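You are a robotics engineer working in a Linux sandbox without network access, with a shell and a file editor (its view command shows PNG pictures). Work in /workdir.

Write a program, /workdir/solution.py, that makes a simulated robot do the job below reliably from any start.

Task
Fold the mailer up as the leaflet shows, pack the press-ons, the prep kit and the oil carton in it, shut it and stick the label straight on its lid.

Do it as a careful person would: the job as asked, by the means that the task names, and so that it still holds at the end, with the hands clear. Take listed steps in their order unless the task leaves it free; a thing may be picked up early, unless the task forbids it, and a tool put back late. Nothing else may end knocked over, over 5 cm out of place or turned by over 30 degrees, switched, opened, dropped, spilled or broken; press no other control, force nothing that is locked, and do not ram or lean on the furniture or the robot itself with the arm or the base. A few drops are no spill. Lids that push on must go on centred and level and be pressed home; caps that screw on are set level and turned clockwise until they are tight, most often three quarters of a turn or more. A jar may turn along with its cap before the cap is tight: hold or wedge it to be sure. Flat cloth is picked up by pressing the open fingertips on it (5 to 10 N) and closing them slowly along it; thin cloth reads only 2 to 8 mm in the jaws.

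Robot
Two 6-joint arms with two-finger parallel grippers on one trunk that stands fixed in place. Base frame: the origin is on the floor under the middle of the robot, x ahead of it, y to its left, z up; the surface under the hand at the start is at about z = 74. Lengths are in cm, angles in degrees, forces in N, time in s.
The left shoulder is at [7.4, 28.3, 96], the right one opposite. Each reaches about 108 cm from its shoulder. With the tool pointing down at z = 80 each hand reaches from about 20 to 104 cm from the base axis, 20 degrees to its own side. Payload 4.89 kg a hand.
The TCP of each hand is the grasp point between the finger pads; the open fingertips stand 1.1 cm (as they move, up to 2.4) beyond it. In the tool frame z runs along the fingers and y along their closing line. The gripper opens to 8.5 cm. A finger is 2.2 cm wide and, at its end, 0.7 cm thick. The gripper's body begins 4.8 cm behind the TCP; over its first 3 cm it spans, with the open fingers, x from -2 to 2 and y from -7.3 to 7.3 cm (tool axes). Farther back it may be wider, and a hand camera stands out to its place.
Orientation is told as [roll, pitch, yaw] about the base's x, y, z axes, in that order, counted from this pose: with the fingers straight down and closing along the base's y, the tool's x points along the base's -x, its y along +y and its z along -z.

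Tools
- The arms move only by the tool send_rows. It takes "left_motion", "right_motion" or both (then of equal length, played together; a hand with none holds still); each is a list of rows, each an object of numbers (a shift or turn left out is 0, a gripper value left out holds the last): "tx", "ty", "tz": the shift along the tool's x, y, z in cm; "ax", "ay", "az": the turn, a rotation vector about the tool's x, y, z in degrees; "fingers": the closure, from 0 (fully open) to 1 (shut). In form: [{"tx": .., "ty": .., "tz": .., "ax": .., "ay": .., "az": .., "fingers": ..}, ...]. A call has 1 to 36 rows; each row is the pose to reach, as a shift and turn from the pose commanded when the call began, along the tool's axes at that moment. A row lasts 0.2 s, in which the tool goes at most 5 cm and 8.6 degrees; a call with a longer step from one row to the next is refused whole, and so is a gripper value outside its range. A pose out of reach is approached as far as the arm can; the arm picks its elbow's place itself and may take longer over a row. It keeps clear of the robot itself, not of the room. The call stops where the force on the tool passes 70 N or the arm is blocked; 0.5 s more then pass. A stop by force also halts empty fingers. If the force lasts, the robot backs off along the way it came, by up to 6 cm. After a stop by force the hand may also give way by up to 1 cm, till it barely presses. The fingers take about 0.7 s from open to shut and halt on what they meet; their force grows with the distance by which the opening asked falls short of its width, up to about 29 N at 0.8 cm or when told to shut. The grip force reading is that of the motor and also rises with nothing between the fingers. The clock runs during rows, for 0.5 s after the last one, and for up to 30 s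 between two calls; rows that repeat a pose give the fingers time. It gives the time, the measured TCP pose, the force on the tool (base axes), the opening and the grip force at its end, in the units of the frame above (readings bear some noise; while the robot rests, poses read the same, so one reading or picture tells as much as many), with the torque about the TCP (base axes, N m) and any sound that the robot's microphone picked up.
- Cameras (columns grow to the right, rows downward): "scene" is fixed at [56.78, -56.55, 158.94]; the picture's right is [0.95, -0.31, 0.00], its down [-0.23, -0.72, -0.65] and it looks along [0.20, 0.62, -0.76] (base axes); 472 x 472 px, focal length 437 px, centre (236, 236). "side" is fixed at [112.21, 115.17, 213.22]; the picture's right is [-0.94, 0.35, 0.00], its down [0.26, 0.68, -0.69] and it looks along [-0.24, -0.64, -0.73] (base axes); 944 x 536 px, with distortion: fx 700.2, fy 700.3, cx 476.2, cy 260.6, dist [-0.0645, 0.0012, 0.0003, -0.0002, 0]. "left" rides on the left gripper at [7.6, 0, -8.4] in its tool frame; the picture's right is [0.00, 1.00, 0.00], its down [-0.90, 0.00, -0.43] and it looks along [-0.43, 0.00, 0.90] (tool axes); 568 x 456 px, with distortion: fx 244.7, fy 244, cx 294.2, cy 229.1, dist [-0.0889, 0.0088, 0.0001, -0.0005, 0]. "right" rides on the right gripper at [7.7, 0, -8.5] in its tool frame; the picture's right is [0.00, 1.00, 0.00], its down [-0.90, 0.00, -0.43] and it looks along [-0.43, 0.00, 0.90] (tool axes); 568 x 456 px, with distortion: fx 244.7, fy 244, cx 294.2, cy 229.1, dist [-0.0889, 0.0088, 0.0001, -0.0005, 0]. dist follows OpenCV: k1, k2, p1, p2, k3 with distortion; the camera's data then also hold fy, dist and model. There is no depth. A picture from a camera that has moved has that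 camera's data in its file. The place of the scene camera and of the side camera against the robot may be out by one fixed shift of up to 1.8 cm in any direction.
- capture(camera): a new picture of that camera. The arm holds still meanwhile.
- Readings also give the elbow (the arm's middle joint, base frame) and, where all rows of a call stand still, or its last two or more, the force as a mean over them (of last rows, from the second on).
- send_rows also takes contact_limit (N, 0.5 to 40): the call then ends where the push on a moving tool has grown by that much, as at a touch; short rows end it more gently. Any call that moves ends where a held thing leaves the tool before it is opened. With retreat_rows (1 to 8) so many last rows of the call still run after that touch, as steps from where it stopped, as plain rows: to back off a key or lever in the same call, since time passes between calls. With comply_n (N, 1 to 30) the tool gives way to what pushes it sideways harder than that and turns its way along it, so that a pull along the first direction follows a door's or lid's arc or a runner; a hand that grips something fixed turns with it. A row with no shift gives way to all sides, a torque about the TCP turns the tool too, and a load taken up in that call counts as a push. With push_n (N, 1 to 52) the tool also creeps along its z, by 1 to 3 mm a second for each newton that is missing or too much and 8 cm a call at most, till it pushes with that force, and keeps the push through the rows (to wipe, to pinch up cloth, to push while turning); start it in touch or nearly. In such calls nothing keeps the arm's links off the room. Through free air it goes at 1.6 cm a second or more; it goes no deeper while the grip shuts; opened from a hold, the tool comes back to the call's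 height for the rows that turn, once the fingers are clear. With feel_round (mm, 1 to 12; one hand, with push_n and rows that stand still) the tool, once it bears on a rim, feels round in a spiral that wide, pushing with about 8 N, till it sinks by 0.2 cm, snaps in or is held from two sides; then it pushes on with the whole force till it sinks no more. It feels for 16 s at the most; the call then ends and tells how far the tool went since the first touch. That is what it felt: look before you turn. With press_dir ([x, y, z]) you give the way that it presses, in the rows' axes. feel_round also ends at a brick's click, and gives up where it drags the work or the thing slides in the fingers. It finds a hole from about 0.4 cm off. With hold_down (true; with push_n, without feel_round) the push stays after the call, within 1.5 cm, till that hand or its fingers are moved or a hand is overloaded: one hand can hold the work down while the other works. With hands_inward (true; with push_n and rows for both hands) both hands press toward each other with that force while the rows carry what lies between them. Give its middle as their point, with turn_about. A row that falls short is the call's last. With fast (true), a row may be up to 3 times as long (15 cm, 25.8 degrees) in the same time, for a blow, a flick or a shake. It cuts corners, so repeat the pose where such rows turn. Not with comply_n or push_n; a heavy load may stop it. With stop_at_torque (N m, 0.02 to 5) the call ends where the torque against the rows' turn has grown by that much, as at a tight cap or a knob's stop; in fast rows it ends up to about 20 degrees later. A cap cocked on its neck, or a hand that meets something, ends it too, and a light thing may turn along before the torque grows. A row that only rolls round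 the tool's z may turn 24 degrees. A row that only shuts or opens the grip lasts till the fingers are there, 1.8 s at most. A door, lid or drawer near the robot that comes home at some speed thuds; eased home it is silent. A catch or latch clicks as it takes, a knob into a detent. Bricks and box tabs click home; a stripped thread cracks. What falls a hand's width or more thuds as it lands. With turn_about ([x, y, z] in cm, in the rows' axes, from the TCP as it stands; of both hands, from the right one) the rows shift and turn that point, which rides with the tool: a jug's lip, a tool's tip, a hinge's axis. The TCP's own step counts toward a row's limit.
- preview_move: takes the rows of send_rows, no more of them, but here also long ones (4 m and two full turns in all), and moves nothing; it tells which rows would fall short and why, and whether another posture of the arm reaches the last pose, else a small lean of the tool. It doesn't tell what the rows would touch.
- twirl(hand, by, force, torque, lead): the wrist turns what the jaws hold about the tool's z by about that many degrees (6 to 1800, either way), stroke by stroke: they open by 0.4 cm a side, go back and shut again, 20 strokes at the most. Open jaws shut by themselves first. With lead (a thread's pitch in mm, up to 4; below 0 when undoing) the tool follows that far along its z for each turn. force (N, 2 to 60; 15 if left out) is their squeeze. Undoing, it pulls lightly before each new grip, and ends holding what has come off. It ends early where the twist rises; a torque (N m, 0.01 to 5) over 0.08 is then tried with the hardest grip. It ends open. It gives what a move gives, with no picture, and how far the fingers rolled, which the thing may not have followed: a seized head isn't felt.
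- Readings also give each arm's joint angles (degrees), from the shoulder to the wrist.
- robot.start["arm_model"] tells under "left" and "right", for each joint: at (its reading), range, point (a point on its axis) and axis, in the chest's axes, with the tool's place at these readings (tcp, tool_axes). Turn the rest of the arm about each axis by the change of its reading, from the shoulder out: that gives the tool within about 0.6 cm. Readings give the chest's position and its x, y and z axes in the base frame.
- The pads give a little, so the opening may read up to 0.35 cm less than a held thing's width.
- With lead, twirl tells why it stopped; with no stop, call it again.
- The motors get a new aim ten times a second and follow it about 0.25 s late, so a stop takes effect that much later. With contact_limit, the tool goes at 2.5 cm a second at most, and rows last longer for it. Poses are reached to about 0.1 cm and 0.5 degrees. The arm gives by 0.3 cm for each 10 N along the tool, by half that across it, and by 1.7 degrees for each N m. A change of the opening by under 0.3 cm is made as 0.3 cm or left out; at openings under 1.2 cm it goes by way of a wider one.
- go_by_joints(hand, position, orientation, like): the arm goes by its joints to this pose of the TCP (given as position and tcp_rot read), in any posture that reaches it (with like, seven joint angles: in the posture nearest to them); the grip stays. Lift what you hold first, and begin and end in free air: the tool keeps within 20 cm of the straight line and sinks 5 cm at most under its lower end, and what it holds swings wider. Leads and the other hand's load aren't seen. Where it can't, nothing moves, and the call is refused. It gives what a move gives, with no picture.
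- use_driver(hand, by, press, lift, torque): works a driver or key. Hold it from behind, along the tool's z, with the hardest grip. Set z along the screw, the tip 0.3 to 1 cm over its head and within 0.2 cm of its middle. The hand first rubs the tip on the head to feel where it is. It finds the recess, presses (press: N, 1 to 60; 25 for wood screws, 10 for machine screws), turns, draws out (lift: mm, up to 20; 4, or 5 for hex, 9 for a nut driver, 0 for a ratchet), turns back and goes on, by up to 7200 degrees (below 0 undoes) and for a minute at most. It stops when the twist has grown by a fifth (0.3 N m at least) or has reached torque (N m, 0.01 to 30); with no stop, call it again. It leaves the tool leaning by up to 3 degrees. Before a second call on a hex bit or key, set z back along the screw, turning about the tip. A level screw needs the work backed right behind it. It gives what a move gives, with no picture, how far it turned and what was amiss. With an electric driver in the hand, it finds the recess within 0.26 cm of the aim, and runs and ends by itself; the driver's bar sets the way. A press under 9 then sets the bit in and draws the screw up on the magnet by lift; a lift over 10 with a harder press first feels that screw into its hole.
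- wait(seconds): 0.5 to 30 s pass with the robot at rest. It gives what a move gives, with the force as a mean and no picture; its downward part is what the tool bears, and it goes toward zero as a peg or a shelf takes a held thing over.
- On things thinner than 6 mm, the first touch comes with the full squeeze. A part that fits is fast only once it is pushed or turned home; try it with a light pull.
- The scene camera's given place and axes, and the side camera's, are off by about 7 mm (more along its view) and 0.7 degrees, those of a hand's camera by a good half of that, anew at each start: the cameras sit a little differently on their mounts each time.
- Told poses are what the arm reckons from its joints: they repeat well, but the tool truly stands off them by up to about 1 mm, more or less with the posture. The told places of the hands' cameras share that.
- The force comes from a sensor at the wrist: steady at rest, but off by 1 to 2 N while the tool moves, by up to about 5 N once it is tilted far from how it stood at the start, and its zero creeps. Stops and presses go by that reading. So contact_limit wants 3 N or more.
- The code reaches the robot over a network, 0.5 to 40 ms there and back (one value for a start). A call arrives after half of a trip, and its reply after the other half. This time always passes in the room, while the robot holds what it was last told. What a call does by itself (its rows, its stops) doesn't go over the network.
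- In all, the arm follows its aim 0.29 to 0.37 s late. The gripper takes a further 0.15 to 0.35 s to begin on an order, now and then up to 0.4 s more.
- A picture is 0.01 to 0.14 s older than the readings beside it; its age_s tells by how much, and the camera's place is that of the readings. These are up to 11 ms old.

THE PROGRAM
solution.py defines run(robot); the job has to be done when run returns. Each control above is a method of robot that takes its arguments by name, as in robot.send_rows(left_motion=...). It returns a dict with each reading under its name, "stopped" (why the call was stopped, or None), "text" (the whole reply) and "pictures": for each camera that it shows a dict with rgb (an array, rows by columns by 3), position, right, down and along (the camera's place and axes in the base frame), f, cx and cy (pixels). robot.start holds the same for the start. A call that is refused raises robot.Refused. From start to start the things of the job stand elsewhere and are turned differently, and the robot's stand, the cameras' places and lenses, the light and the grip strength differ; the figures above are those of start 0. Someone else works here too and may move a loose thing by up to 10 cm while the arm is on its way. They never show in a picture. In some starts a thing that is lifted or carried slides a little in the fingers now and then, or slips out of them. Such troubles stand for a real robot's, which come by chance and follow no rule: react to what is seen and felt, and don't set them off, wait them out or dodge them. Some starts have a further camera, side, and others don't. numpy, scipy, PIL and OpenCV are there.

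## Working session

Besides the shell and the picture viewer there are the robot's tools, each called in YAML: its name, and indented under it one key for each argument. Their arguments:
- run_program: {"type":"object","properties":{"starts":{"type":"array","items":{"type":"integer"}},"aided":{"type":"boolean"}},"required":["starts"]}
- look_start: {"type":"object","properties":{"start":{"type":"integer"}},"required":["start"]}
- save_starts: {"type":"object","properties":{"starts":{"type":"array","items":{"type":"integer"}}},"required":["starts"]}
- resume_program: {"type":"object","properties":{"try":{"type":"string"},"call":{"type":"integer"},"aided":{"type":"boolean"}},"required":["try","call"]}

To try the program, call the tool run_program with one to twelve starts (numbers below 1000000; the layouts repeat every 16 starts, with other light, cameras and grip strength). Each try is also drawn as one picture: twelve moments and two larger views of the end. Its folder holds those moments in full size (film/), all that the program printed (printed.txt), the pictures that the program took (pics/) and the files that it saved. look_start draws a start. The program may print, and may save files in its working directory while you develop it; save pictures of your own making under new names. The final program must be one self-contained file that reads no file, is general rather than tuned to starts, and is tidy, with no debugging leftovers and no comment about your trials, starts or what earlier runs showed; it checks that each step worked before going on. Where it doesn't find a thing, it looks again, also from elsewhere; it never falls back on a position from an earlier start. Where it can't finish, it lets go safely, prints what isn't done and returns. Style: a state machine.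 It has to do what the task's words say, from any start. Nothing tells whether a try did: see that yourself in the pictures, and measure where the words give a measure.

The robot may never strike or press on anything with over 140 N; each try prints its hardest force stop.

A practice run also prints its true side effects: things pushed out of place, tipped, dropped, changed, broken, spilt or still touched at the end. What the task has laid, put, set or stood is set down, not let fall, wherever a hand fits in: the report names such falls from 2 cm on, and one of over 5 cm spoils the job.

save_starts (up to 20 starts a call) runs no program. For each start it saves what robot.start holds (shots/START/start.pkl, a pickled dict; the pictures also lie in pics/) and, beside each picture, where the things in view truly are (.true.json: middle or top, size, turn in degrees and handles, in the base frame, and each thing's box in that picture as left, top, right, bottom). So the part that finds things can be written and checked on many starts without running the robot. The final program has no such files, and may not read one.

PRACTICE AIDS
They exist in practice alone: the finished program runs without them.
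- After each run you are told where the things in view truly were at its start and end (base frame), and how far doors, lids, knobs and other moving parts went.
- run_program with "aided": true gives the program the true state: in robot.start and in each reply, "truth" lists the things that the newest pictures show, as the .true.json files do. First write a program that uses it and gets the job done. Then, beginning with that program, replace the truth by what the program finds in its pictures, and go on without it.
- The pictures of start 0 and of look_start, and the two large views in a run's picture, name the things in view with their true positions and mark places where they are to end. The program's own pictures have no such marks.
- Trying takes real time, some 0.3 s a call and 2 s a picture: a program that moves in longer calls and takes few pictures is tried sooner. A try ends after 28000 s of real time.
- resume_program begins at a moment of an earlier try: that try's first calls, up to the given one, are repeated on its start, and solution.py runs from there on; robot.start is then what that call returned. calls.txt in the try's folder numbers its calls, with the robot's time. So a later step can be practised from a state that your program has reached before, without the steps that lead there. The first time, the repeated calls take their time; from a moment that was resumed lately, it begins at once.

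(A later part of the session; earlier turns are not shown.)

```bash
cd /workdir; cat src/f_job.py
```

```text
# ---------------------------------------------------------------- the job

ATTEMPTS = 5
EARS = {hand: [f"{hand} front ear", f"{hand} back ear"] for hand in SIDE}
SIDE_WALL = {hand: [f"{hand} outer", f"{hand} top", f"{hand} inner"] for hand in SIDE}


def apart(a, b):
    return float(np.linalg.norm(a.origin - b.origin))


def askew(a, b, period=360.0):
    return abs(wrap(a.yaw - b.yaw, period))


class Job:
    """What is known of the work, and one method for each state; each gives the name of the next state."""

    def __init__(self, robot):
        self.hands = Hands(robot)
        self.mounts = {hand: np.zeros(6) for hand in SIDE}
        self.table = self.leaflet = self.label = self.box = self.bench = self.carried = None
        self.folds, self.goods = dict.fromkeys(BLANK, 0.0), {}
        self.locked, self.packed = [], []

    # -- looking

    def view(self, hand):
        return View(hand, self.hands.robot.capture(camera=hand)["pictures"][hand], self.mounts)

    def overview(self, x, y, lean=0.0):
        """Pictures of the table by both hands from high up."""
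        for hand, s in SIDE.items():
            self.hands.travel(hand, Pose([x, s * y, TABLE + 40], axes(leaning(lean, 180), -X), OPEN), 30)
        return [self.view(hand) for hand in SIDE]

    def overviews(self, shift=0.0):
        near = self.table[0]
        return self.overview(near + 14, 26 + shift) + self.overview(min(near + 36, 86) - shift / 2, 22 + shift, 8)

    def seek(self, what, find, views=()):
        """Looks for something in the pictures at hand, then in new ones from several places."""
        for views in itertools.chain([views], map(self.overviews, (0, 12, 24))):
            found = find(views) if views else None
            if found:
                return found
        raise Failure(f"the {what} can't be found")

    def free_table(self):
        """The cells of the table that aren't under the leaflet or the mailer's floor."""
        under = self.leaflet.local(np.dstack([GRID, GRID[..., :1]]))
        hidden = (under[..., 1] > -1) & (np.abs(under[..., 0]) < 23 + under[..., 1])
        return on_table(self.table, 1) & ~hidden & ~within(self.box, 7.5)

    def note_box(self, box, **folds):
        self.box = box
        self.folds.update(folds)
        self.hands.obstacles["mailer"] = mailer_spheres(box, self.folds)

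    def note_good(self, name, place):
        self.goods[name] = place
        self.hands.obstacles[name] = good_spheres(name, place)

    def note_label(self, label):
        self.label = label
        self.hands.obstacles["feeder"] = feeder_spheres(label)

    def seek_good(self, name, views=()):
        allowed = self.free_table() & ~within(self.label, 9)
        self.note_good(name, self.seek(name, lambda views: find_good(views, name, allowed), views))

    def seek_label(self, views=()):
        self.note_label(self.seek("label", lambda views: find_label(views, self.free_table()), views))

    def look(self, *creases, also=()):
        """Finds the mailer anew, and the angles of these creases, with the help of further pictures. Gives them all."""
        walls, ears = [name for name in creases if "ear" not in name], [name for name in creases if "ear" in name]
        for attempt in range(3):
            bench = Frame(min(self.box.origin[0], 76), self.box.origin[1], -90)
            for hand, s in SIDE.items():
                self.hands.travel(hand, bench.pose(Pose([-s * 16.5, 4, 28], from_side(-s, 40), 3.0)), 14)
            views = [*also, *(self.view(hand) for hand in SIDE)]
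            found = find_mailer(views, self.box, self.folds, walls, 0.55 - 0.05 * attempt)
            if found is None:
                dump(self, 'lost', 2, creases=creases); print('   LOST', LAST['quality'])  #D
                found = search_mailer(views, self.folds, walls)
            found = found or self.seek("mailer", lambda views: search_mailer(views, self.folds, walls))
            self.note_box(found[0], **found[1])
            if apart(self.box, bench) < 6 or self.box.origin[0] > 76:
                break
        self.note_box(self.box, **{ear: find_ear(views, self.box, self.folds, ear) for ear in ears})
        seen(self, views, creases)  #D
        return views

    # -- making room

    def choose_bench(self):
        """The place to work at: within reach of both hands, with room for the right one beside the feeder."""
        H, x, feeder = self.hands, np.clip(self.table[0] + 17, 60, 65), self.hands.obstacles["feeder"]
        poses = [behind_flap(1, end, 90, EAR_X, 2.0, 0).moved(5 * end * Y).back(6) for end in (-1, 1)] + [beside_panel(1)]
        for y in np.arange(0, 20):
            bench = Frame(x, y, -90)
            circle = vec([*Frame(self.table[0] + 17, y, -90).point(PIVOT), 26.5])
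            if gap(circle, feeder) > 0 and min(H.clearance("right", bench.pose(pose), feeder) for pose in poses) > 2:
                break
        return bench

    def flat_place(self):
        """Where the flat blank's front wall juts out over the table's edge."""
        return Frame(self.table[0] + 8.7, self.bench.origin[1], -90)

    def open_place(self):
        """Where the back wall is raised: as near the bench as the leaflet lets the flat lid lie."""
        return Frame(min(self.table[0] + 17, self.bench.origin[0]), self.bench.origin[1], -90)

    def lies_ready(self):
        x, y, turn = self.box.values - self.flat_place().values
        return abs(x) < 1.7 and abs(y) < 3 and abs(turn) < 6

    def turning_way(self):
        """The way for the dragging fingers, which near its end goes beyond the goal since the blank lags."""
        goal, obstacles = self.flat_place(), self.hands.obstacles
        if askew(self.box, goal) < 30:
            beyond = np.clip((goal.values - self.box.values) * (0.9 / FOLLOWING - 1), vec(-3, -3, -12), vec(3, 3, 12))
            goal = Frame(*goal.values + beyond)
        return plan_turn(self.box, goal, np.vstack([obstacles["feeder"], obstacles["leaflet"]]))

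    def work_space(self):
        """Spheres over all that the mailer and the left hand will sweep near the table."""
        frames = self.turning_way()[::2] + [self.flat_place(), self.open_place(), self.bench]
        hand = [(x, y, 0, 1.5) for x in (-29, -24, -18) for y in range(-12, 32, 3)]
        hand += [(x, -0.5, 0, 1.5) for x in (-32, -35, -38)]
        return np.vstack([frame.spheres(FLAT_BLANK) for frame in frames] + [self.bench.spheres(vec(*hand))])

    def parking_place(self, name, space):
        """The nearest place for one of the goods that is out of the work's way and apart from the others."""
        H, (near, _, left), now = self.hands, self.table, self.goods[name]
        others = np.vstack([H.obstacles[other] for other in self.goods if other != name])
        places = [Frame(x, y, yaw) for x in np.arange(near + 5, 96, 2) for y in np.arange(left - 5, 15, -2)
                  for yaw in (now.yaw, 0, 90, 180, -90)]
        places.sort(key=lambda place: apart(place, now) + askew(place, now) / 6)
        for margin in (3.0, 1.5):
            for place in places:
                balls = good_spheres(name, place)
                if (balls[:, 0].min() > near + 3 and balls[:, 1].max() < left - 3 and gap(balls, others) > margin + 1.5
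                        and gap(balls, space) > margin and grasp_room(H, name, place) > margin / 2):
                    return place
        raise Failure(f"there is no room to put the {name} aside")

    def fetch(self, name):
        """Looks at one of the goods from above and picks it up. Gives the hand's tilt."""
        H = self.hands
        if H.load["left"] is not None:
            raise Failure("the left hand isn't free")
        for _ in range(5):
            expected, tilt = handiest(H, name, self.goods[name])
            H.travel("left", expected.pose(over_good(tilt)), 13)
            place = find_good([self.view("left")], name, within(expected, 14) & self.free_table())
            if place is None:
                dump(self, 'nogood', 1, name=name); print('NOT SEEN', name)  #D
                self.seek_good(name)
                continue
            place = place if askew(place, expected) < 90 else place.shifted(0, 0, 180)
            self.note_good(name, place)
            if apart(place, expected) < 2.5 and askew(place, expected) < 20:
                seen_good(self, name); print('   tilt', tilt) if tilt != UPRIGHT else 0  #D
                self.carried = name, tilt
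                pick(H, name, place, tilt)
                return tilt
            print('MOVED', name, np.round(expected.values), np.round(place.values))  #D
        raise Failure(f"the {name} can't be picked up")

    def put_aside(self, place):
        """Sets what the left hand carries down on the table."""
        H, (name, (_, pitch)) = self.hands, self.carried
        set_down(H, name, place.pose(grasp(name, (0, pitch))), 2.5)
        self.note_good(name, place)

    def bring(self, goal, distance=3.0):
        """Slides the mailer to the goal by its front wall, if it stands far from there."""
        for _ in range(3):
            if apart(self.box, goal) < distance and askew(self.box, goal) < 7:
                return
            pinch = wall_pinch(2.5, self.folds["front"], 20, -1)
            take_card(self.hands, "right", self.box.pose(pinch))
            slide(self.hands, "right", self.box, goal, pinch)
            self.note_box(goal)
            leave_card(self.hands, "right")
            self.look(*(["lid"] if self.locked else ["front", "back"]))
        raise Failure("the mailer doesn't follow the hand")

    def let_go(self, for_good=False):
        """Frees both hands after a failed step, setting down what they carry; the label is kept for another attempt."""
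        H = self.hands
        for hand in SIDE:
            H.settle(hand)
            try:
                if hand == "left" and H.load[hand] is not None:
                    name = self.carried[0]
                    if H.width(hand) > GOODS[name][1] - 0.6:
                        self.put_aside(self.goods[name])
                        continue
                    self.note_good(name, Frame(*H.aim[hand].tip[:2], heading(H.aim[hand].R[:, 0])))
                    H.load[hand] = None
                if H.load[hand] is None and H.aim[hand].tip[2] < TABLE + 26:
                    H.move(hand, H.aim[hand].moved(0.4 * Z).opened(np.clip(H.width(hand) + 1, 2.5, OPEN)), stay=3)
                    H.withdraw(hand, 7)
                elif H.load[hand] is not None and for_good:
                    return_label(H, self.label)
            except Failure as failure:
                print(f"letting go: {failure}")

    # -- the states

    def survey(self):
        H = self.hands
        for x, y in ((54, 30), (66, 20), (48, 40)):
            views = self.overview(x, y)
            self.table = find_table(views)
            if self.table:
                break
        else:
            raise Failure("the table can't be found")
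        views += self.overviews()
        box = self.seek("flat mailer", find_blank, views)
        middle, close = box.point(PIVOT), []
        for hand, s in SIDE.items():
            for lean, camera in ((20, s * Y), (0, -s * Y)):
                H.travel(hand, Pose(middle + vec(-3, 9 * s, 32), axes(leaning(lean, 90 * s), camera), OPEN), 32)
                close.append(self.view(hand))
            H.travel(hand, Pose([middle[0] - 8, middle[1] + 38 * s, TABLE + 32], DOWN, OPEN), 32)
        box = calibrate(views + close, box, self.mounts)
        if box is None:
            dump(self, 'nocal', 10)  #D
            raise Failure("the pictures of the flat mailer don't agree")
        self.note_box(box)
        self.leaflet = self.seek("leaflet", lambda views: find_leaflet(views, self.table), views)
        H.obstacles["leaflet"] = cover(leaflet_face(self.leaflet.shifted(0, 1))[0], 2.5, 1.3)
        self.seek_label(views)
        for name in GOODS:
            self.seek_good(name, views)
        self.bench = self.choose_bench()
        seen_all(self, views + close)  #D
        return "make room"

    def make_room(self):
        """Moves the goods out of the way of the folding."""
        H, space, before = self.hands, self.work_space(), self.box
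        while in_the_way := [name for name, place in self.goods.items() if gap(good_spheres(name, place), space) < 1]:
            name = max(in_the_way, key=lambda name: grasp_room(H, name, handiest(H, name, self.goods[name])[0]))
            self.fetch(name)
            self.put_aside(self.parking_place(name, space))
        self.look()
        return "turn blank" if apart(self.box, before) < 2 and askew(self.box, before) < 5 else "make room"

    def turn_blank(self):
        """Turns the flat blank till its front wall faces the robot."""
        for _ in range(9):
            if self.lies_ready():
                return "front wall"
            self.note_box(drag(self.hands, self.turning_way(), self.table[0]))
            self.look()
        raise Failure("the blank doesn't follow the fingers")

    def front_wall(self):
        if self.folds["front"] < 25 and not self.lies_ready():
            return "make room"
        if self.folds["front"] < 66:
            raise_front_wall(self.hands, self.box, self.folds["front"])
            self.note_box(self.box, front=76)
            self.look("front")
        if self.folds["front"] < 66:
            raise Failure("the front wall doesn't stand")
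        return "back wall"

    def back_wall(self):
        H = self.hands
        if self.folds["back"] < 72:
            self.bring(self.open_place())
            if self.folds["back"] < 45:
                raise_back_wall(H, self.box, self.folds["front"])
                self.note_box(self.box, back=67)
            else:
                pin_right_side(H, self.box)
            overfold_back_wall(H, self.box, self.folds["back"] - 6)
            self.note_box(self.box, back=86)
            self.look("front", "back", "lid")
        if self.folds["back"] < 72:
            raise Failure("the back wall doesn't stand")
        return "ears"

    def ears(self):
        H = self.hands
        for hand in SIDE:
            if any(self.folds[ear] < 70 for ear in EARS[hand]):
                self.bring(self.bench)
                steady_front_wall(H, OTHER[hand], self.box, self.folds["front"])
                for ear, end, wall in zip(EARS[hand], (-1, 1), (90, self.folds["back"] - 3)):
                    if self.folds[ear] < 70:
                        fold_flap(H, hand, self.box, end, wall, EAR_X, 2.0)
                        self.note_box(self.box, **{ear: 88})
                leave_card(H, OTHER[hand])
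                self.look("front", "back", *EARS[hand])
                if any(self.folds[ear] < 70 for ear in EARS[hand]):
                    raise Failure(f"a {hand} ear doesn't stay folded")
        return "left side"

    def side_wall(self, hand):
        """Rolls a side wall and locks it. One that stands by itself is locked already and gives no more clicks."""
        H, (outer, top, inner) = self.hands, (self.folds[name] for name in SIDE_WALL[hand])
        self.bring(self.bench)
        pinch = steady_front_wall(H, OTHER[hand], self.box, self.folds["front"])
        if top + inner < 50:
            roll_side(H, hand, self.box, pinch, 9.5 if self.locked else 23)
        else:
            catch_side(H, hand, self.box)
        self.note_box(self.box, front=90, back=90, **dict.fromkeys(SIDE_WALL[hand], 90))
        if not lock_side(H, hand, self.box) and (outer < 78 or top + inner < 150):
            raise Failure(f"the {hand} side wall's tabs don't click home")
        self.locked.append(hand)
        leave_card(H, OTHER[hand])

    def left_side(self):
        if "left" not in self.locked:
            self.side_wall("left")
        self.look("lid")
        return "right side"

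    def right_side(self):
        if "right" not in self.locked:
            self.side_wall("right")
        self.look("lid")
        return "pack"

    def pack(self):
        for name in [name for name in GOODS if name not in self.packed]:
            if not self.has_fallen_in(name):
                self.stow(name)
                score, _ = match_good(self.look("lid"), name, within(self.goods[name], 3.5), STOWED[name][0][2])
                print(f'  score {score:.2f}', end=''); self.packed.append(name); seen_good(self, name); self.packed.pop()  #D
                if score < 0.35:
                    raise Failure(f"the {name} isn't to be seen at its place in the mailer")
            self.packed.append(name)
        return "wings"

    def stow(self, name):
        H = self.hands
        self.bring(self.bench, 8.5)
        if self.fetch(name) != UPRIGHT:
            self.put_aside(self.parking_place(name, H.obstacles["mailer"] + vec(0, 0, 0, 9)))
            self.fetch(name)
        stowed = self.box.pose(stowed_pose(name))
        beside = self.box.point(vec(-22, 0, 0)) + vec(0, 0, H.aim["left"].tip[2] - TABLE + 1)
        H.travel("left", Pose(beside, stowed.R), 2.5)
        H.travel("left", stowed.moved(8.5 * Z), 8)
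        seen_held(self, name)  #D
        set_down(H, name, stowed, 7.5, 0.7 * self.box.R[:, 1] if name == "press-ons" else None)
        self.goods[name] = Frame(*stowed.tip[:2], heading(stowed.R[:, 0]))

    def has_fallen_in(self, name):
        """Tells whether a thing that was lost near the mailer is in it. One that fell by the wall is freed from that."""
        H = self.hands
        if apart(self.goods[name], self.box) > 20:
            return False
        if place := find_good(self.overviews(), name, self.free_table() & ~within(self.label, 9) & ~within(self.box, 19)):
            self.note_good(name, place)
            self.look("lid")
            return False
        for _ in range(3):
            box = self.box
            H.travel("left", box.pose(Pose([-1.4, -1, 20], axes(-Z, -X), 3.0)), 28)
            fallen = find_fallen([self.view("left")], name, on_table(self.table, 2.5) & within(box.shifted(-9, 0), 15))
            dump(self, 'fallen', 1, name=name); t = TRUTH.get(name); print('fallen', fallen is not None and (np.round(box.local(fallen).mean(0)[:2], 1), len(fallen) / 4), np.round(self.box.local(t['centre']), 1), round(wrap(t['yaw'] - self.box.yaw)), t['tilt'], t['foot_top_z'], t['fresh'])  #D
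            self.look("lid")
            if fallen is None:
                break
            points = box.local(fallen)
            middle, end = points.mean(0), points[np.argmin(points[:, 0])]
            if middle[0] < -FLOOR_X:
                self.note_good(name, box.shifted(*middle[:2], 90))
                self.bring(self.bench.shifted(6.5, 0))
                brush(H, box, middle + vec(4.5, 0, 3), -8)
                break
            if end[0] > -FLOOR_X:
                return True
            brush(H, box, end + vec(-3, 0, 7.4), -4 - end[0])
            self.look("lid")
        return False

    def wings(self):
        H = self.hands
        for hand in SIDE:
            wing = hand + " wing"
            if self.folds[wing] < 78:
                self.bring(self.bench, 4.0)
                steady_lid(H, OTHER[hand], self.box, self.folds["lid"], 0)
                fold_flap(H, hand, self.box, 1, 90, WING_X, 13.6)
                self.note_box(self.box, **{wing: 90})
                leave_card(H, OTHER[hand])
                self.look("lid", wing)
                if self.folds[wing] < 78:
                    raise Failure(f"the {wing} doesn't stay folded")
        return "shut"

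    def shut(self):
        H = self.hands
        if self.folds["lid"] < 10:
            self.bring(self.bench, 4.0)
        hold_box(H, self.box)
        if self.folds["tuck"] < 30:
            bend_tuck(H, self.box, self.folds["lid"], self.folds["tuck"])
            self.note_box(self.box, lid=0, tuck=46)
        tuck_in(H, self.box, self.folds["lid"], self.folds["tuck"])
        self.note_box(self.box, lid=90, tuck=90)
        H.lift("right", 1)
        H.withdraw("right", 8)
        self.look("lid", "tuck", also=[self.view("right")])
        if self.folds["lid"] < 84:
            raise Failure("the lid doesn't stay shut")
        return "take label"

    def take_label(self):
        H = self.hands
        if H.load["right"] is not None:
            return "stick label"
        for _ in range(4):
            expected = self.label
            H.travel("right", over_label(expected), 15)
            self.seek_label([self.view("right")])
            if apart(self.label, expected) < 1.5 and askew(self.label, expected) < 10:
                seen_label(self)  #D
                peel_label(H, self.label)
                return "stick label"
        raise Failure("the label isn't seen at the same place twice")

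    def stick(self):
        H = self.hands
        for again, eye in enumerate([(0, 9, 23), (-2, 11, 22)]):
            if again:
                self.look()
            H.travel("right", laying(self.box, LABEL_SLOPE, lift=4), 15)
            H.travel("left", self.box.pose(Pose(eye, axes(leaning(15, 180), -X), 3.0)), 20)
            views = [self.view("left")]
            found, held = find_mailer(views, self.box, self.folds, [], 0.45), find_held_label(views, H.pose("right"))
            seen_label(self, views, held)  #D
            if held is not None and found and apart(found[0], self.box) < 0.8 and askew(found[0], self.box) < 2.5:
                break
        if held is None:
            H.load["right"] = None
            raise Failure("the label isn't in the fingers")
        H.travel("left", dabbing(self.box, 2.8).moved(self.box.R @ vec(-12, 0, 8)), 14)
        stick_label(H, self.box, held)
        return "check"

    def check(self):
        label = find_stuck_label(self.look("lid"), self.box, LID_TOP)
        seen_label(self); print('  stuck', label and (np.round(self.box.local(label.origin), 2), askew(label, self.box, 180)))  #D
        if label is None:
            raise Failure("the label isn't to be seen on the lid")
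        if askew(label, self.box, 180) > 5:
            print(f"The label is askew by {askew(label, self.box, 180):.0f} degrees.")
        return "done"


# each state's method, the creases to look at again when it has failed, and the state to go on with then
STATES = {
    "survey": (Job.survey, None, "survey"),
    "make room": (Job.make_room, [], "make room"),
    "turn blank": (Job.turn_blank, [], "make room"),
    "front wall": (Job.front_wall, ["front"], "front wall"),
    "back wall": (Job.back_wall, ["front", "back", "lid"], "back wall"),
    "ears": (Job.ears, ["front", "back", *EARS["left"], *EARS["right"]], "ears"),
    "left side": (Job.left_side, ["front", "back", *SIDE_WALL["left"]], "left side"),
    "right side": (Job.right_side, SIDE_WALL["right"], "right side"),
    "pack": (Job.pack, ["lid"], "pack"),
    "wings": (Job.wings, ["lid", "left wing", "right wing"], "wings"),
    "shut": (Job.shut, ["lid", "tuck"], "shut"),
    "take label": (Job.take_label, [], "take label"),
    "stick label": (Job.stick, [], "take label"),
    "check": (Job.check, None, "check"),
}


def run(robot):
    job, state, unsure, failures = Job(robot), "survey", None, collections.Counter()
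    job, state, unsure = restore(job, state, unsure)  #D
    while state != "done":
        if not checkpoint(job, state, unsure): return  #D
        step, creases, again = STATES[state]
        try:
            if unsure is not None:
                job.look(*unsure)
            state, unsure = step(job), None
        except (Failure, ValueError, cv2.error) as failure:
            print(f"{state}: {failure}")
            if not isinstance(failure, Failure): import traceback; print(traceback.format_exc())  #D
            say(job.hands, 'failed', job.box, 'lr'); snap(job.hands, 'scene', 'left', 'right')  #D
            if STRICT: return  #D
            failures[state] += 1
            job.let_go(for_good=failures[state] >= ATTEMPTS)
            if failures[state] >= ATTEMPTS:
                print("Not done:", ", ".join(list(STATES)[list(STATES).index(state):]))
                return
            state, unsure = again, creases
    print("The mailer is folded, packed, shut and labelled.")
```

```bash
cd /workdir; cat src/a_sight.py
```

```text
# ---------------------------------------------------------------- seeing

# colours as the logarithms of red over green and of blue over green
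GREY, WOOD, PINK = vec(0.02, -0.10), vec(0.27, -0.42), vec(0.33, 0.02)
CELL = 0.5
GRID = np.stack(np.meshgrid(np.arange(15, 135, CELL), np.arange(-90, 90, CELL), indexing="ij"), -1)


def ramp(values, low, high):
    return np.clip((values - low) / (high - low), 0, 1).astype(np.float32)


def sample(image, pixels):
    pixels = pixels.astype(np.float32)
    return cv2.remap(image, pixels[..., 0], pixels[..., 1], cv2.INTER_LINEAR)


def sort_colours(rgb, clear):
    """For each kind of surface, how much each pixel looks like it, with the table as the white balance."""
    rgb = cv2.GaussianBlur(rgb.astype(np.float32), (0, 0), 0.7) + 3
    tone, light = np.log(rgb[..., ::2] / rgb[..., 1:2]), rgb.mean(2)
    table = WOOD
    for radius in (0.22, 0.14, 0.1):
        near = clear & (np.linalg.norm(tone - table, axis=2) < radius) & (light > 25)
        table = np.median(tone[near], axis=0) if near.sum() > 3000 else table
    light = light / np.median(light[near] if near.sum() > 3000 else light[clear])
    shares = (tone - table + WOOD - GREY) @ np.linalg.inv([WOOD - GREY, PINK - GREY])
    woody, pinky = shares[..., 0], shares[..., 1]
    yellow = ramp(woody, 1.3, 2.2) * ramp(-pinky, 0.2, 0.7)
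    wood = ramp(woody, 0.25, 0.85) * (1 - yellow)
    red = ramp(pinky, 1.7, 2.3) * ramp(light, 0.2, 0.35)
    pink = ramp(pinky, 0.15, 0.8) * (1 - cv2.dilate(red, np.ones((7, 7))))
    thing = np.clip(1 - wood - pink, 0, 1)
    pink *= ramp(light / (cv2.dilate(light * pink, np.ones((5, 5))) + 1e-3), 0.3, 0.85)  # not the dark cut edges
    plain = thing * (1 - yellow) * (1 - red)
    dull = (1 - ramp(pinky, 0.65, 0.9)) * (1 - ramp(woody, 0.5, 0.8))  # grey, even in the pink light inside the mailer
    return {"pink": pink, "wood": wood, "yellow": yellow, "red": red, "thing": thing,
            "white": plain * ramp(light, 0.55, 1.05), "black": plain * (1 - ramp(light, 0.5, 0.8)),
            "dull": dull, "pale": dull * ramp(light, 0.35, 0.55)}


class View:
    """A hand camera's picture, freed from its distortion, with its colours sorted."""

    def __init__(self, hand, picture, mounts):
        self.hand, self.mounts = hand, mounts
        self.told = np.array(picture["position"], float), np.c_[picture["right"], picture["down"], picture["along"]]
        f, (rows, columns) = picture["f"], picture["rgb"].shape[:2]
        lens = vec([f, 0, picture["cx"]], [0, picture.get("fy", f), picture["cy"]], [0, 0, 1])
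        self.f, self.centre = f, vec(columns, rows) * 0.6
        ideal = vec([f, 0, self.centre[0]], [0, f, self.centre[1]], [0, 0, 1])
        u, v = cv2.initUndistortRectifyMap(lens, np.array(picture.get("dist", np.zeros(5))), None, ideal,
                                           (int(1.2 * columns), int(0.96 * rows)), cv2.CV_32FC1)
        fingers = v - lens[1, 2] > 0.09 * f + 0.5 * np.maximum(0, np.abs(u - lens[0, 2]) - 0.37 * f)
        clear = (u > 1) & (u < columns - 2) & (v > 1) & ~fingers
        self.clear = clear.astype(np.float32)
        self.paint = sort_colours(cv2.remap(picture["rgb"], u, v, cv2.INTER_CUBIC), clear)

    def place(self):
        """The camera's true place and axes: as told, corrected by how it sits on its mount."""
        (position, R), mount = self.told, self.mounts[self.hand]
        return position + R @ mount[:3], R @ rot(mount[3:])

    def project(self, points):
        position, R = self.place()
        seen = (points - position) @ R
        return self.centre + self.f * seen[..., :2] / np.maximum(seen[..., 2:], 1.0)

    def silhouette(self, faces, shrink=1):
        mask = np.zeros((self.clear.shape[0] // shrink, self.clear.shape[1] // shrink), np.uint8)
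        corners = np.round(16 * ((self.project(np.vstack(faces)) + 0.5) / shrink - 0.5)).astype(np.int32)
        for face in np.split(corners, np.cumsum([len(face) for face in faces])[:-1]):
            cv2.fillPoly(mask, [face], 1, shift=4)
        return mask


def top_view(views, paint, height):
    """How much each cell of a level plane over the table looks like this paint."""
    points = np.dstack([GRID, np.full(GRID.shape[:2], TABLE + height)])
    total, weights = 0.0, 1e-9
    for view in views:
        pixels, offset = view.project(points), view.place()[0] - points
        weight = sample(view.clear, pixels) * (offset[..., 2] / np.linalg.norm(offset, axis=2)) ** 4
        total, weights = total + weight * sample(view.paint[paint], pixels), weights + weight
    return (total / weights).astype(np.float32)


def match(inside, around, outlines, yaws, allowed=True, rim=1.5):
    """Where a flat shape fits a top view best: `inside` is high on it and `around` low on a rim round it."""
    half = int((np.linalg.norm(np.vstack(outlines), axis=1).max() + rim) / CELL) + 2
    best = -np.inf, None
    for yaw in yaws:
        shape = np.zeros((2 * half + 1, 2 * half + 1), np.uint8)
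        for outline in outlines:
            cells = np.asarray(outline) @ rot(yaw * Z)[:2, :2].T / CELL + half
            cv2.fillPoly(shape, [np.round(16 * cells[:, ::-1]).astype(np.int32)], 1, shift=4)
        ring = cv2.dilate(shape, np.ones((3, 3), np.uint8), iterations=int(rim / CELL)) - shape
        score = (cv2.filter2D(inside, -1, shape / shape.sum(), borderType=cv2.BORDER_CONSTANT)
                 - cv2.filter2D(around, -1, ring / ring.sum(), borderType=cv2.BORDER_CONSTANT))
        cell = np.unravel_index(np.argmax(np.where(allowed, score, -1)), score.shape)
        if score[cell] > best[0]:
            best = float(score[cell]), Frame(*GRID[cell], yaw)
    return best


def overlap(views, paint, other):
    """A function that tells how well faces cover the pixels of `paint` and keep off those of `other`."""
    shrink = 3
    gains = []
    for view in views:
        rows, columns = (n // shrink for n in view.clear.shape)
        gain = view.clear * (1.25 * view.paint[paint] - 0.75 * view.paint[other] - 0.25)
        gains.append(gain[:rows * shrink, :columns * shrink].reshape(rows, shrink, columns, shrink).mean((1, 3)))
    return lambda faces: sum(float((gain * view.silhouette(faces, shrink)).sum()) for view, gain in zip(views, gains))


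def climb(score, values, steps, halvings=3):
    """Raises the score by trying steps along each value, then finer ones."""
    values, best = np.array(values, float), score(values)
    for moves in (np.diag(steps) / 2 ** i for i in range(halvings + 1)):
        better = True
        while better:
            better = False
            for move in np.vstack([moves, -moves]):
                while (tried := score(values + move)) > best:
                    values, best, better = values + move, tried, True
    return values, best


def find_edges(view, faces, paint, reach):
    """Follows the outline of the faces and looks across it for the paint's edge.

    Gives the outline's points as blends of the corners, their outward normals, the pixels where the
    edge was found, and how many points were in view.
    """
    pixels, mask = view.project(np.vstack(faces)), view.silhouette(faces).astype(np.float32)
    ends = np.cumsum([len(face) for face in faces])
    following = np.arange(1, ends[-1] + 1)
    following[ends - 1] = np.r_[0, ends[:-1]]
    along = pixels[following] - pixels
    lengths = np.linalg.norm(along, axis=1)
    counts = np.minimum(lengths // 4, 40).astype(int)
    first = np.repeat(np.arange(len(pixels)), counts)
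    share = np.concatenate([(np.arange(n) + 0.5) / max(n, 1) for n in counts])
    blends = np.zeros((len(first), len(pixels)))
    blends[np.arange(len(first)), first], blends[np.arange(len(first)), following[first]] = 1 - share, share
    at, normals = view.project(blends @ np.vstack(faces)), along[first, ::-1] * [1, -1] / lengths[first, None]
    offsets = np.arange(-reach - 3, reach + 3.1, 0.5)
    if not len(at):
        return blends, normals, at, 0
    sides = sample(mask, at[:, None] + vec(-2.5, 2.5)[:, None] * normals[:, None])
    normals *= np.where(sides[:, 0] > sides[:, 1], 1, -1)[:, None]
    lines = at[:, None] + offsets[:, None] * normals[:, None]
    outer = (np.abs(sides[:, 0] - sides[:, 1]) > 0.9) & (sample(view.clear, lines).min(1) > 0.9)
    kernel = vec(0.5, 1, 1, 1, 1, 0.5, 0, -0.5, -1, -1, -1, -1, -0.5)[None] / 5
    drop = cv2.filter2D(sample(view.paint[paint], lines), -1, kernel, borderType=cv2.BORDER_REPLICATE)
    peak = np.argmax((drop * (1 - 0.4 * np.abs(offsets) / reach))[:, 6:-6], axis=1) + 6
    window = peak[:, None] + np.arange(-4, 5)
    drops = np.take_along_axis(drop, window, 1)
    weights = np.maximum(drops - 0.6 * drops.max(1, keepdims=True), 0) + 1e-9
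    found = at + normals * ((weights * offsets[window]).sum(1) / weights.sum(1))[:, None]
    good = outer & (drops.max(1) > 0.35)
    return blends[good], normals[good], found[good], int(outer.sum())


def fit(views, shape, paint, values, spread, reaches=(8, 4, 2)):
    """Lays the outline of shape(values, eye) on the paint's edges in all views.

    Gives the values and the share of the outline that was found where it should be.
    """
    guess = values = np.array(values, float)
    for reach in reaches:
        edges = [find_edges(view, shape(values, view.place()[0]), paint, reach) for view in views]

        def misses(trial):
            parts = [((view.project(blends @ np.vstack(shape(trial, view.place()[0]))) - found) * normals).sum(1)
                     for view, (blends, normals, found, _) in zip(views, edges)]
            return np.concatenate(parts)

        for _ in range(2):
            miss = misses(values)
            slopes = np.transpose([(misses(values + 0.01 * step) - miss) / 0.01 for step in np.diag(spread)])
            change = np.zeros(len(values))
            for _ in range(5):
                weights = 0.3 / (1 + ((miss + slopes @ change) / (0.25 * reach + 0.2)) ** 2)
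                change = -np.linalg.solve(slopes.T * weights @ slopes + np.eye(len(values)),
                                          slopes.T * weights @ miss + (values - guess) / spread)
            values = values + change * spread
    return values, float((np.abs(misses(values)) < 1.5).sum() / max(20, sum(edge[3] for edge in edges)))


def block(frame, size, height=0.0):
    """The faces of a box whose underside lies at this height."""
    low = frame.point(np.c_[rectangle(size), np.full(4, height)])
    high = low + size[2] * Z
    return [high] + [np.array([low[i - 1], low[i], high[i], high[i - 1]]) for i in range(4)]


def board_faces(frame, folds, eye):
    """The mailer's panels by the faces that they turn to the eye."""
    faces = []
    for name, (R, shift) in fold(folds).items():
        middle, normal = frame.point(OUTLINES[name] @ R.T + shift), frame.R @ R[:, 2]
        faces.append(middle + normal * BOARD / 2 * np.sign((eye - middle[0]) @ normal))
    return faces


# ---------------------------------------------------------------- finding things

GOODS = {"press-ons": (10.0, 5.2, 1.7), "prep kit": (8.5, 3.6, 1.6), "oil carton": (11.5, 2.0, 1.8)}
GOODS_PAINT = {"press-ons": "red", "prep kit": "white", "oil carton": "yellow"}
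ANY_FACE = {"press-ons": "dull", "prep kit": "pale", "oil carton": "yellow"}  # tells each from those packed before it
LABEL, LABEL_Z = (6.0, 8.5, 0.0), 7.5
FEEDER, FEEDER_BEHIND = (9.0, 9.5, 4.5), 2.75
LEAFLET_WIDTH, LEAFLET_TOP = 42.0, vec(0, 13.4, 26.5)


def rectangle(size):
    return oblong(-size[0] / 2, size[0] / 2, -size[1] / 2, size[1] / 2)


def find_table(views):
    """The table's near edge and its right and left ends, or None."""
    wood, pink = top_view(views, "wood", 0), top_view(views, "pink", 0)
    count, labels, stats, _ = cv2.connectedComponentsWithStats((wood + pink > 0.6).astype(np.uint8))
    if count < 2 or stats[1:, 4].max() * CELL ** 2 < 2500:
        return None
    top = (labels == 1 + np.argmax(stats[1:, 4])) & (wood > 0.6)
    near = np.percentile(GRID[np.argmax(top[:, top.any(0)], axis=0), 0, 0], 25)
    across = GRID[top & (GRID[..., 0] < near + 25)][:, 1]
    return float(near), float(np.percentile(across, 0.2)), float(np.percentile(across, 99.8))


def on_table(table, margin=0.0):
    near, right, left = table
    return (GRID[..., 0] > near + margin) & (GRID[..., 1] > right + margin) & (GRID[..., 1] < left - margin)


def within(frame, radius):
    return np.linalg.norm(GRID - frame.origin[:2], axis=2) < radius


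def find_blank(views):
    pink = top_view(views, "pink", BOARD)
    score, frame = match(pink, pink, [outline[:, :2] for outline in OUTLINES.values()], range(0, 360, 6))
    return frame if score > 0.55 else None


def filled(plan, cells):
    """A top view with the gaps closed that print leaves in a paint."""
    return cv2.morphologyEx(plan, cv2.MORPH_CLOSE, cv2.getStructuringElement(cv2.MORPH_ELLIPSE, (cells, cells)))


def calibrate(views, box, mounts):
    """Finds, from many views of the flat blank, how each camera sits on its mount. Gives the blank's frame, or None."""
    def shape(values, eye):
        mounts["left"], mounts["right"] = values[3:9], values[9:]
        return board_faces(Frame(*values[:3]), {}, eye)

    values, quality = fit(views, shape, "pink", np.r_[box.values, np.zeros(12)], vec(2, 2, 5, *[0.3] * 12), (12, 8, 4, 2, 2))
    shape(values if quality > 0.8 else np.zeros(15), Z)
    return Frame(*values[:3]) if quality > 0.8 else None


def find_mailer(views, box, folds, creases, least=0.55):
    """The mailer's frame near `box` and the angles of the named creases, or None."""
    def shaped(values):
        return Frame(*values[:3]), {**folds, **dict(zip(creases, values[3:]))}

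    def score(values):
        return covers(list(panels(*shaped(values)).values())) - 0.3 * np.abs(values[3:] - expected[3:]).sum()

    covers, expected = overlap(views, "pink", "wood"), vec(*box.values, *(folds.get(name, 0) for name in creases))
    values = expected.copy()
    for i in range(3, len(values)):
        values = max([values] + [np.r_[values[:i], angle, values[i + 1:]] for angle in range(0, 100, 15)], key=score)
    values, _ = climb(score, values, [2, 2, 4] + [10] * len(creases), 2)
    values, quality = fit(views, lambda v, eye: board_faces(*shaped(v), eye), "pink", values,
                          vec(1, 1, 3, *[8] * len(creases)), (8, 4, 2))
    LAST['quality'] = quality  #D
    return (Frame(*values[:3]), dict(zip(creases, values[3:]))) if quality > least else None


def search_mailer(views, folds, creases):
    """The same with no idea of where the mailer stands."""
    covers, pink = overlap(views, "pink", "wood"), cv2.blur(top_view(views, "pink", 3), (25, 25))
    x, y = GRID[np.unravel_index(np.argmax(cv2.blur(pink, (15, 15))), pink.shape)]
    guesses = [climb(lambda v: covers(list(panels(Frame(*v), folds).values())), [x, y, yaw], [6, 6, 12], 2)
               for yaw in range(-180, 180, 45)]
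    return find_mailer(views, Frame(*max(guesses, key=lambda guess: guess[1])[0]), folds, creases, 0.45)


def find_ear(views, box, folds, ear):
    """The angle at which the ear's upper cut edge, which is neither pink nor wood, is seen."""
    def edge_seen(angle):
        corners = panels(box, {**folds, ear: angle})[ear]
        points = np.vstack([np.linspace(corners[5], corners[4], 8)[3:], np.linspace(corners[4], corners[3], 8)[1:]])
        return sum(sample(mark, view.project(points)[None]).sum() for mark, view in zip(marks, views))

    def thin_lines(view):
        other = cv2.blur(np.clip(1 - view.paint["pink"] - view.paint["wood"], 0, 1), (3, 3))
        return cv2.dilate(view.clear * cv2.morphologyEx(other, cv2.MORPH_TOPHAT, np.ones((9, 9))), np.ones((3, 3)))

    marks = [thin_lines(view) for view in views]
    return max(range(-40, 115, 5), key=edge_seen)


def leaflet_face(frame):
    foot = vec([-LEAFLET_WIDTH / 2, 0, 0], [LEAFLET_WIDTH / 2, 0, 0])
    return [frame.point(np.vstack([foot, foot[::-1] + LEAFLET_TOP]))]


def find_leaflet(views, table):
    """A frame in the middle of the leaflet's foot, its y pointing back under the sheet, or None."""
    def score(values):
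        x, y, yaw = values
        at_the_back = 35 < x - near < 65 and right + 25 < y < left - 25 and abs(yaw + 90) < 30
        return covers(leaflet_face(Frame(x, y, yaw))) if at_the_back else -np.inf

    (near, right, left), covers = table, overlap(views, "thing", "wood")
    guesses = [climb(score, [near + 50, y, -90], [2, 4, 4], 2) for y in np.linspace(right + 45, left - 45, 3)]
    values, quality = fit(views, lambda v, eye: leaflet_face(Frame(*v)), "thing", max(guesses, key=lambda g: g[1])[0],
                          vec(2, 2, 5), (12, 6, 3))
    LAST['quality'] = quality  #D
    return Frame(*values) if quality > 0.15 else None


def match_good(views, name, allowed, height=0.0):
    """How well and where one of the goods is seen best, lying at this height."""
    top = height + GOODS[name][2]
    own = ramp(cv2.blur(top_view(views, GOODS_PAINT[name], top), (9, 9)), 0.01, 0.08)
    if name == "press-ons":  # plain black underneath
        own = np.maximum(own, ramp(cv2.blur(top_view(views, "black", top), (3, 3)), 0.4, 0.65))
    looks = top_view(views, "thing", top) * (0.3 + 0.7 * own)
    return match(looks, looks, [rectangle(GOODS[name])], range(0, 180, 6), allowed)


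def find_good(views, name, allowed):
    """Where one of the goods lies on the table, or None."""
    score, frame = match_good(views, name, allowed)
    if score < 0.45:
        return None
    values, quality = fit(views, lambda v, eye: block(Frame(*v), GOODS[name]), "thing", frame.values,
                          vec(1, 1, 8), (5, 3, 2))
    return Frame(*values) if quality > 0.35 else None


def find_fallen(views, name, allowed):
    """Points all over one of the goods that lies or leans anyhow, seen from straight above; or None."""
    seen = allowed & (cv2.blur(filled(top_view(views, ANY_FACE[name], 3), 3), (3, 3)) > 0.55)
    count, labels, stats, _ = cv2.connectedComponentsWithStats(seen.astype(np.uint8))
    if count < 2 or stats[1:, 4].max() * CELL ** 2 < 5:
        return None
    cells = GRID[labels == 1 + np.argmax(stats[1:, 4])]
    return np.c_[cells, np.full(len(cells), TABLE)]


def find_label(views, allowed):
    """The label on its feeder, its y pointing from the free end to the feeder's post, or None."""
    white = filled(top_view(views, "white", LABEL_Z), 3)
    feeder = cv2.blur(top_view(views, "black", FEEDER[2] / 2), (25, 25)) > 0.03
    score, frame = match(white, white, [rectangle(LABEL)], range(0, 180, 6), allowed & feeder, rim=1.0)
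    if score < 0.5:
        return None
    covers = overlap(views, "thing", "wood")
    frame = max(frame, frame.shifted(0, 0, 180), key=lambda label: covers(block(label.shifted(0, FEEDER_BEHIND), FEEDER)))
    return fit_label(views, frame, LABEL_Z)


def fit_label(views, frame, height):
    values, quality = fit(views, lambda v, eye: block(Frame(*v), LABEL, height)[:1], "white", frame.values,
                          vec(1, 1, 8), (6, 3, 2))
    return Frame(*values) if quality > 0.35 else None


def find_stuck_label(views, box, height):
    """The label on the shut lid, or None."""
    white = filled(top_view(views, "white", height), 3)
    score, frame = match(white, white, [rectangle(LABEL)], range(0, 180, 6), within(box, 9), rim=1.0)
    return fit_label(views, frame, height) if score > 0.4 else None
```

```bash
cd /workdir; cat runs/059_start48/log.txt | cut -c1-220 | tail -90; cat v/drop.py
```

```text
== pack c215 t=527
  press-ons c217 [ 64.  47. 152.] (0.14,-0.10,0.2)
dropped press-ons [-19.8   1.9   0.8] -70 180 [74.0, 75.7] True
pack: test drop
 [failed] c227 L[-10.2,0.5,15.9] F[-1,0,1] w4.22 R[16.4,4.4,28.1] F[1,-2,-1] w3.00 off[0.1,0.1]0 
== pack c232 t=551
 look c236 [ 66.8   0.3 -91.1] err(-0.08,-0.00,-0.1) q0.78 lid=-1/0
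 look c248 [ 66.8   0.3 -91.1] err(-0.10,0.00,-0.1) q0.82 lid=-1/0
  press-ons c250 [  69.   20. -161.] (0.07,-0.04,0.4)
  press-ons held [-2.8  0.2 10. ] -90 170
 [down 0.02] c260 L[67.2,3.2,75.6] F[0,1,2] w5.21 
 look c267 [ 66.8   0.  -91.2] err(-0.15,-0.06,-0.2) q0.84 lid=-1/0
  score 0.10  press-ons lies [-3.2  0.9  1.1] -90 180 [74.3, 76.0]
pack: the press-ons isn't to be seen at its place in the mailer
 [failed] c267 L[-16.8,3.6,28.1] F[1,2,-1] w2.96 R[16.2,4.3,27.9] F[1,-2,-1] w3.04 off[-0.1,0.2]0 riw=86 rwt=93
== pack c270 t=599
 look c274 [ 66.8   0.  -91.1] err(-0.17,-0.09,-0.1) q0.85 lid=-1/0
fallen (array([-3.5,  0.3]), 39.0) [-3.2  0.9  1.1] -90 180 [74.3, 76.0] True
 look c288 [ 66.8   0.  -91.1] err(-0.16,-0.08,-0.1) q0.85 lid=-1/0
  prep kit c290 [ 91.  39. -49.] (-0.00,0.03,0.2)
dropped prep kit [-12.5   0.4   0.8] 87 180 [74.0, 75.6] True
pack: test drop
 [failed] c300 L[-9.8,0.6,15.7] F[-1,0,0] w2.58 R[16.5,4.2,28.1] F[1,-2,-1] w3.04 off[-0.1,0.2]0 
== pack c305 t=648
 look c309 [ 66.8   0.  -91.1] err(-0.17,-0.08,-0.1) q0.86 lid=-1/0
fallen (array([-12.2,   0.3]), 29.5) [-12.5   0.4   0.8] 87 180 [74.0, 75.6] True
 look c323 [ 66.8   0.  -91.1] err(-0.15,-0.07,-0.1) q0.87 lid=-1/0
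 look c333 [ 64.9  -6.5 -89.7] err(-0.09,-0.01,0.3) q0.87 lid=-1/0
 [brushed] c335 L[-15.7,0.3,3.0] F[0,0,0] w0.00 off[6.6,-1.7]1 
  prep kit c338 [ 68.  12. 176.] (0.02,-0.08,0.4)
  prep kit held [ 3.5  0.4 10. ] 90 172
 [down -0.58] c348 L[65.4,-10.0,74.7] F[1,0,1] w3.61 
   LOST 0.13087248322147652
 look c358 [ 63.5 -28.4 -76.5] err(-0.12,-0.07,-0.5) q0.83 lid=2/1
  score 0.81  prep kit lies [-17.4   6.2   1. ] 77 172 [74.0, 76.1]
  oil carton c360 [  75.   38. -143.] (0.15,-0.02,0.5)
dropped oil carton [-62.4  26.2   0.9] 113 0 [74.0, 75.8] True
pack: test drop
 [failed] c370 L[-11.0,-2.0,16.8] F[0,0,0] w0.95 R[16.8,0.2,28.1] F[1,-2,-1] w3.08 off[-0.0,0.1]1 
== pack c375 t=765
 look c379 [ 63.5 -28.4 -76.4] err(-0.12,-0.06,-0.4) q0.80 lid=2/1
   CLOSE c387 left travel<has_fallen_in {'reach': -30.0}
fallen (array([-10.3,  -2. ]), 12.0) [-62.3  26.3   0.9] 112 0 [74.0, 75.8] True
 look c393 [ 63.5 -28.3 -76.5] err(-0.11,-0.04,-0.5) q0.80 lid=2/1
 look c403 [ 64.9  -6.6 -89.8] err(-0.07,-0.07,0.2) q0.74 lid=2/1
 [brushed] c405 L[-13.8,-2.0,2.9] F[0,0,1] w0.00 off[-22.0,7.1]-17 
NOT SEEN oil carton
NOT SEEN oil carton
NOT SEEN oil carton
NOT SEEN oil carton
NOT SEEN oil carton
pack: the oil carton can't be picked up
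 [failed] c536 L[-52.6,9.3,40.0] F[0,0,0] w8.51 R[39.5,8.9,40.0] F[1,0,-1] w8.47 off[-1.3,0.3]-3 
Not done: pack, wings, shut, take label, stick label, check
_stow = Job.stow
def stow(self, name):
    H = self.hands
    if name not in DROPS: return _stow(self, name)
    x = DROPS.pop(name)
    self.fetch(name)
    stowed = self.box.pose(stowed_pose(name))
    beside = self.box.point(vec(-22, 0, 0)) + vec(0, 0, H.aim["left"].tip[2] - TABLE + 1)
    H.travel("left", Pose(beside, stowed.R), 2.5)
    H.travel("left", stowed.moved(8.5 * Z + self.box.R[:, 0] * (x - self.box.local(stowed.tip)[0])), 8)
    load, H.load['left'] = H.load['left'], None
    w = H.aim['left'].width
    H.move('left', H.aim['left'].opened(w + 2), stay=8)
    H.lift('left', 6)
    H.move('left', H.aim['left'].opened(w), stay=4)
    H.load['left'] = load
    self.view('right'); t = TRUTH.get(name)
    print('dropped', name, np.round(self.box.local(t['centre']), 1), round(wrap(t['yaw'] - self.box.yaw)), t['tilt'], t['foot_top_z'], t['fresh'])
    raise Failure('test drop')
Job.stow = stow
```

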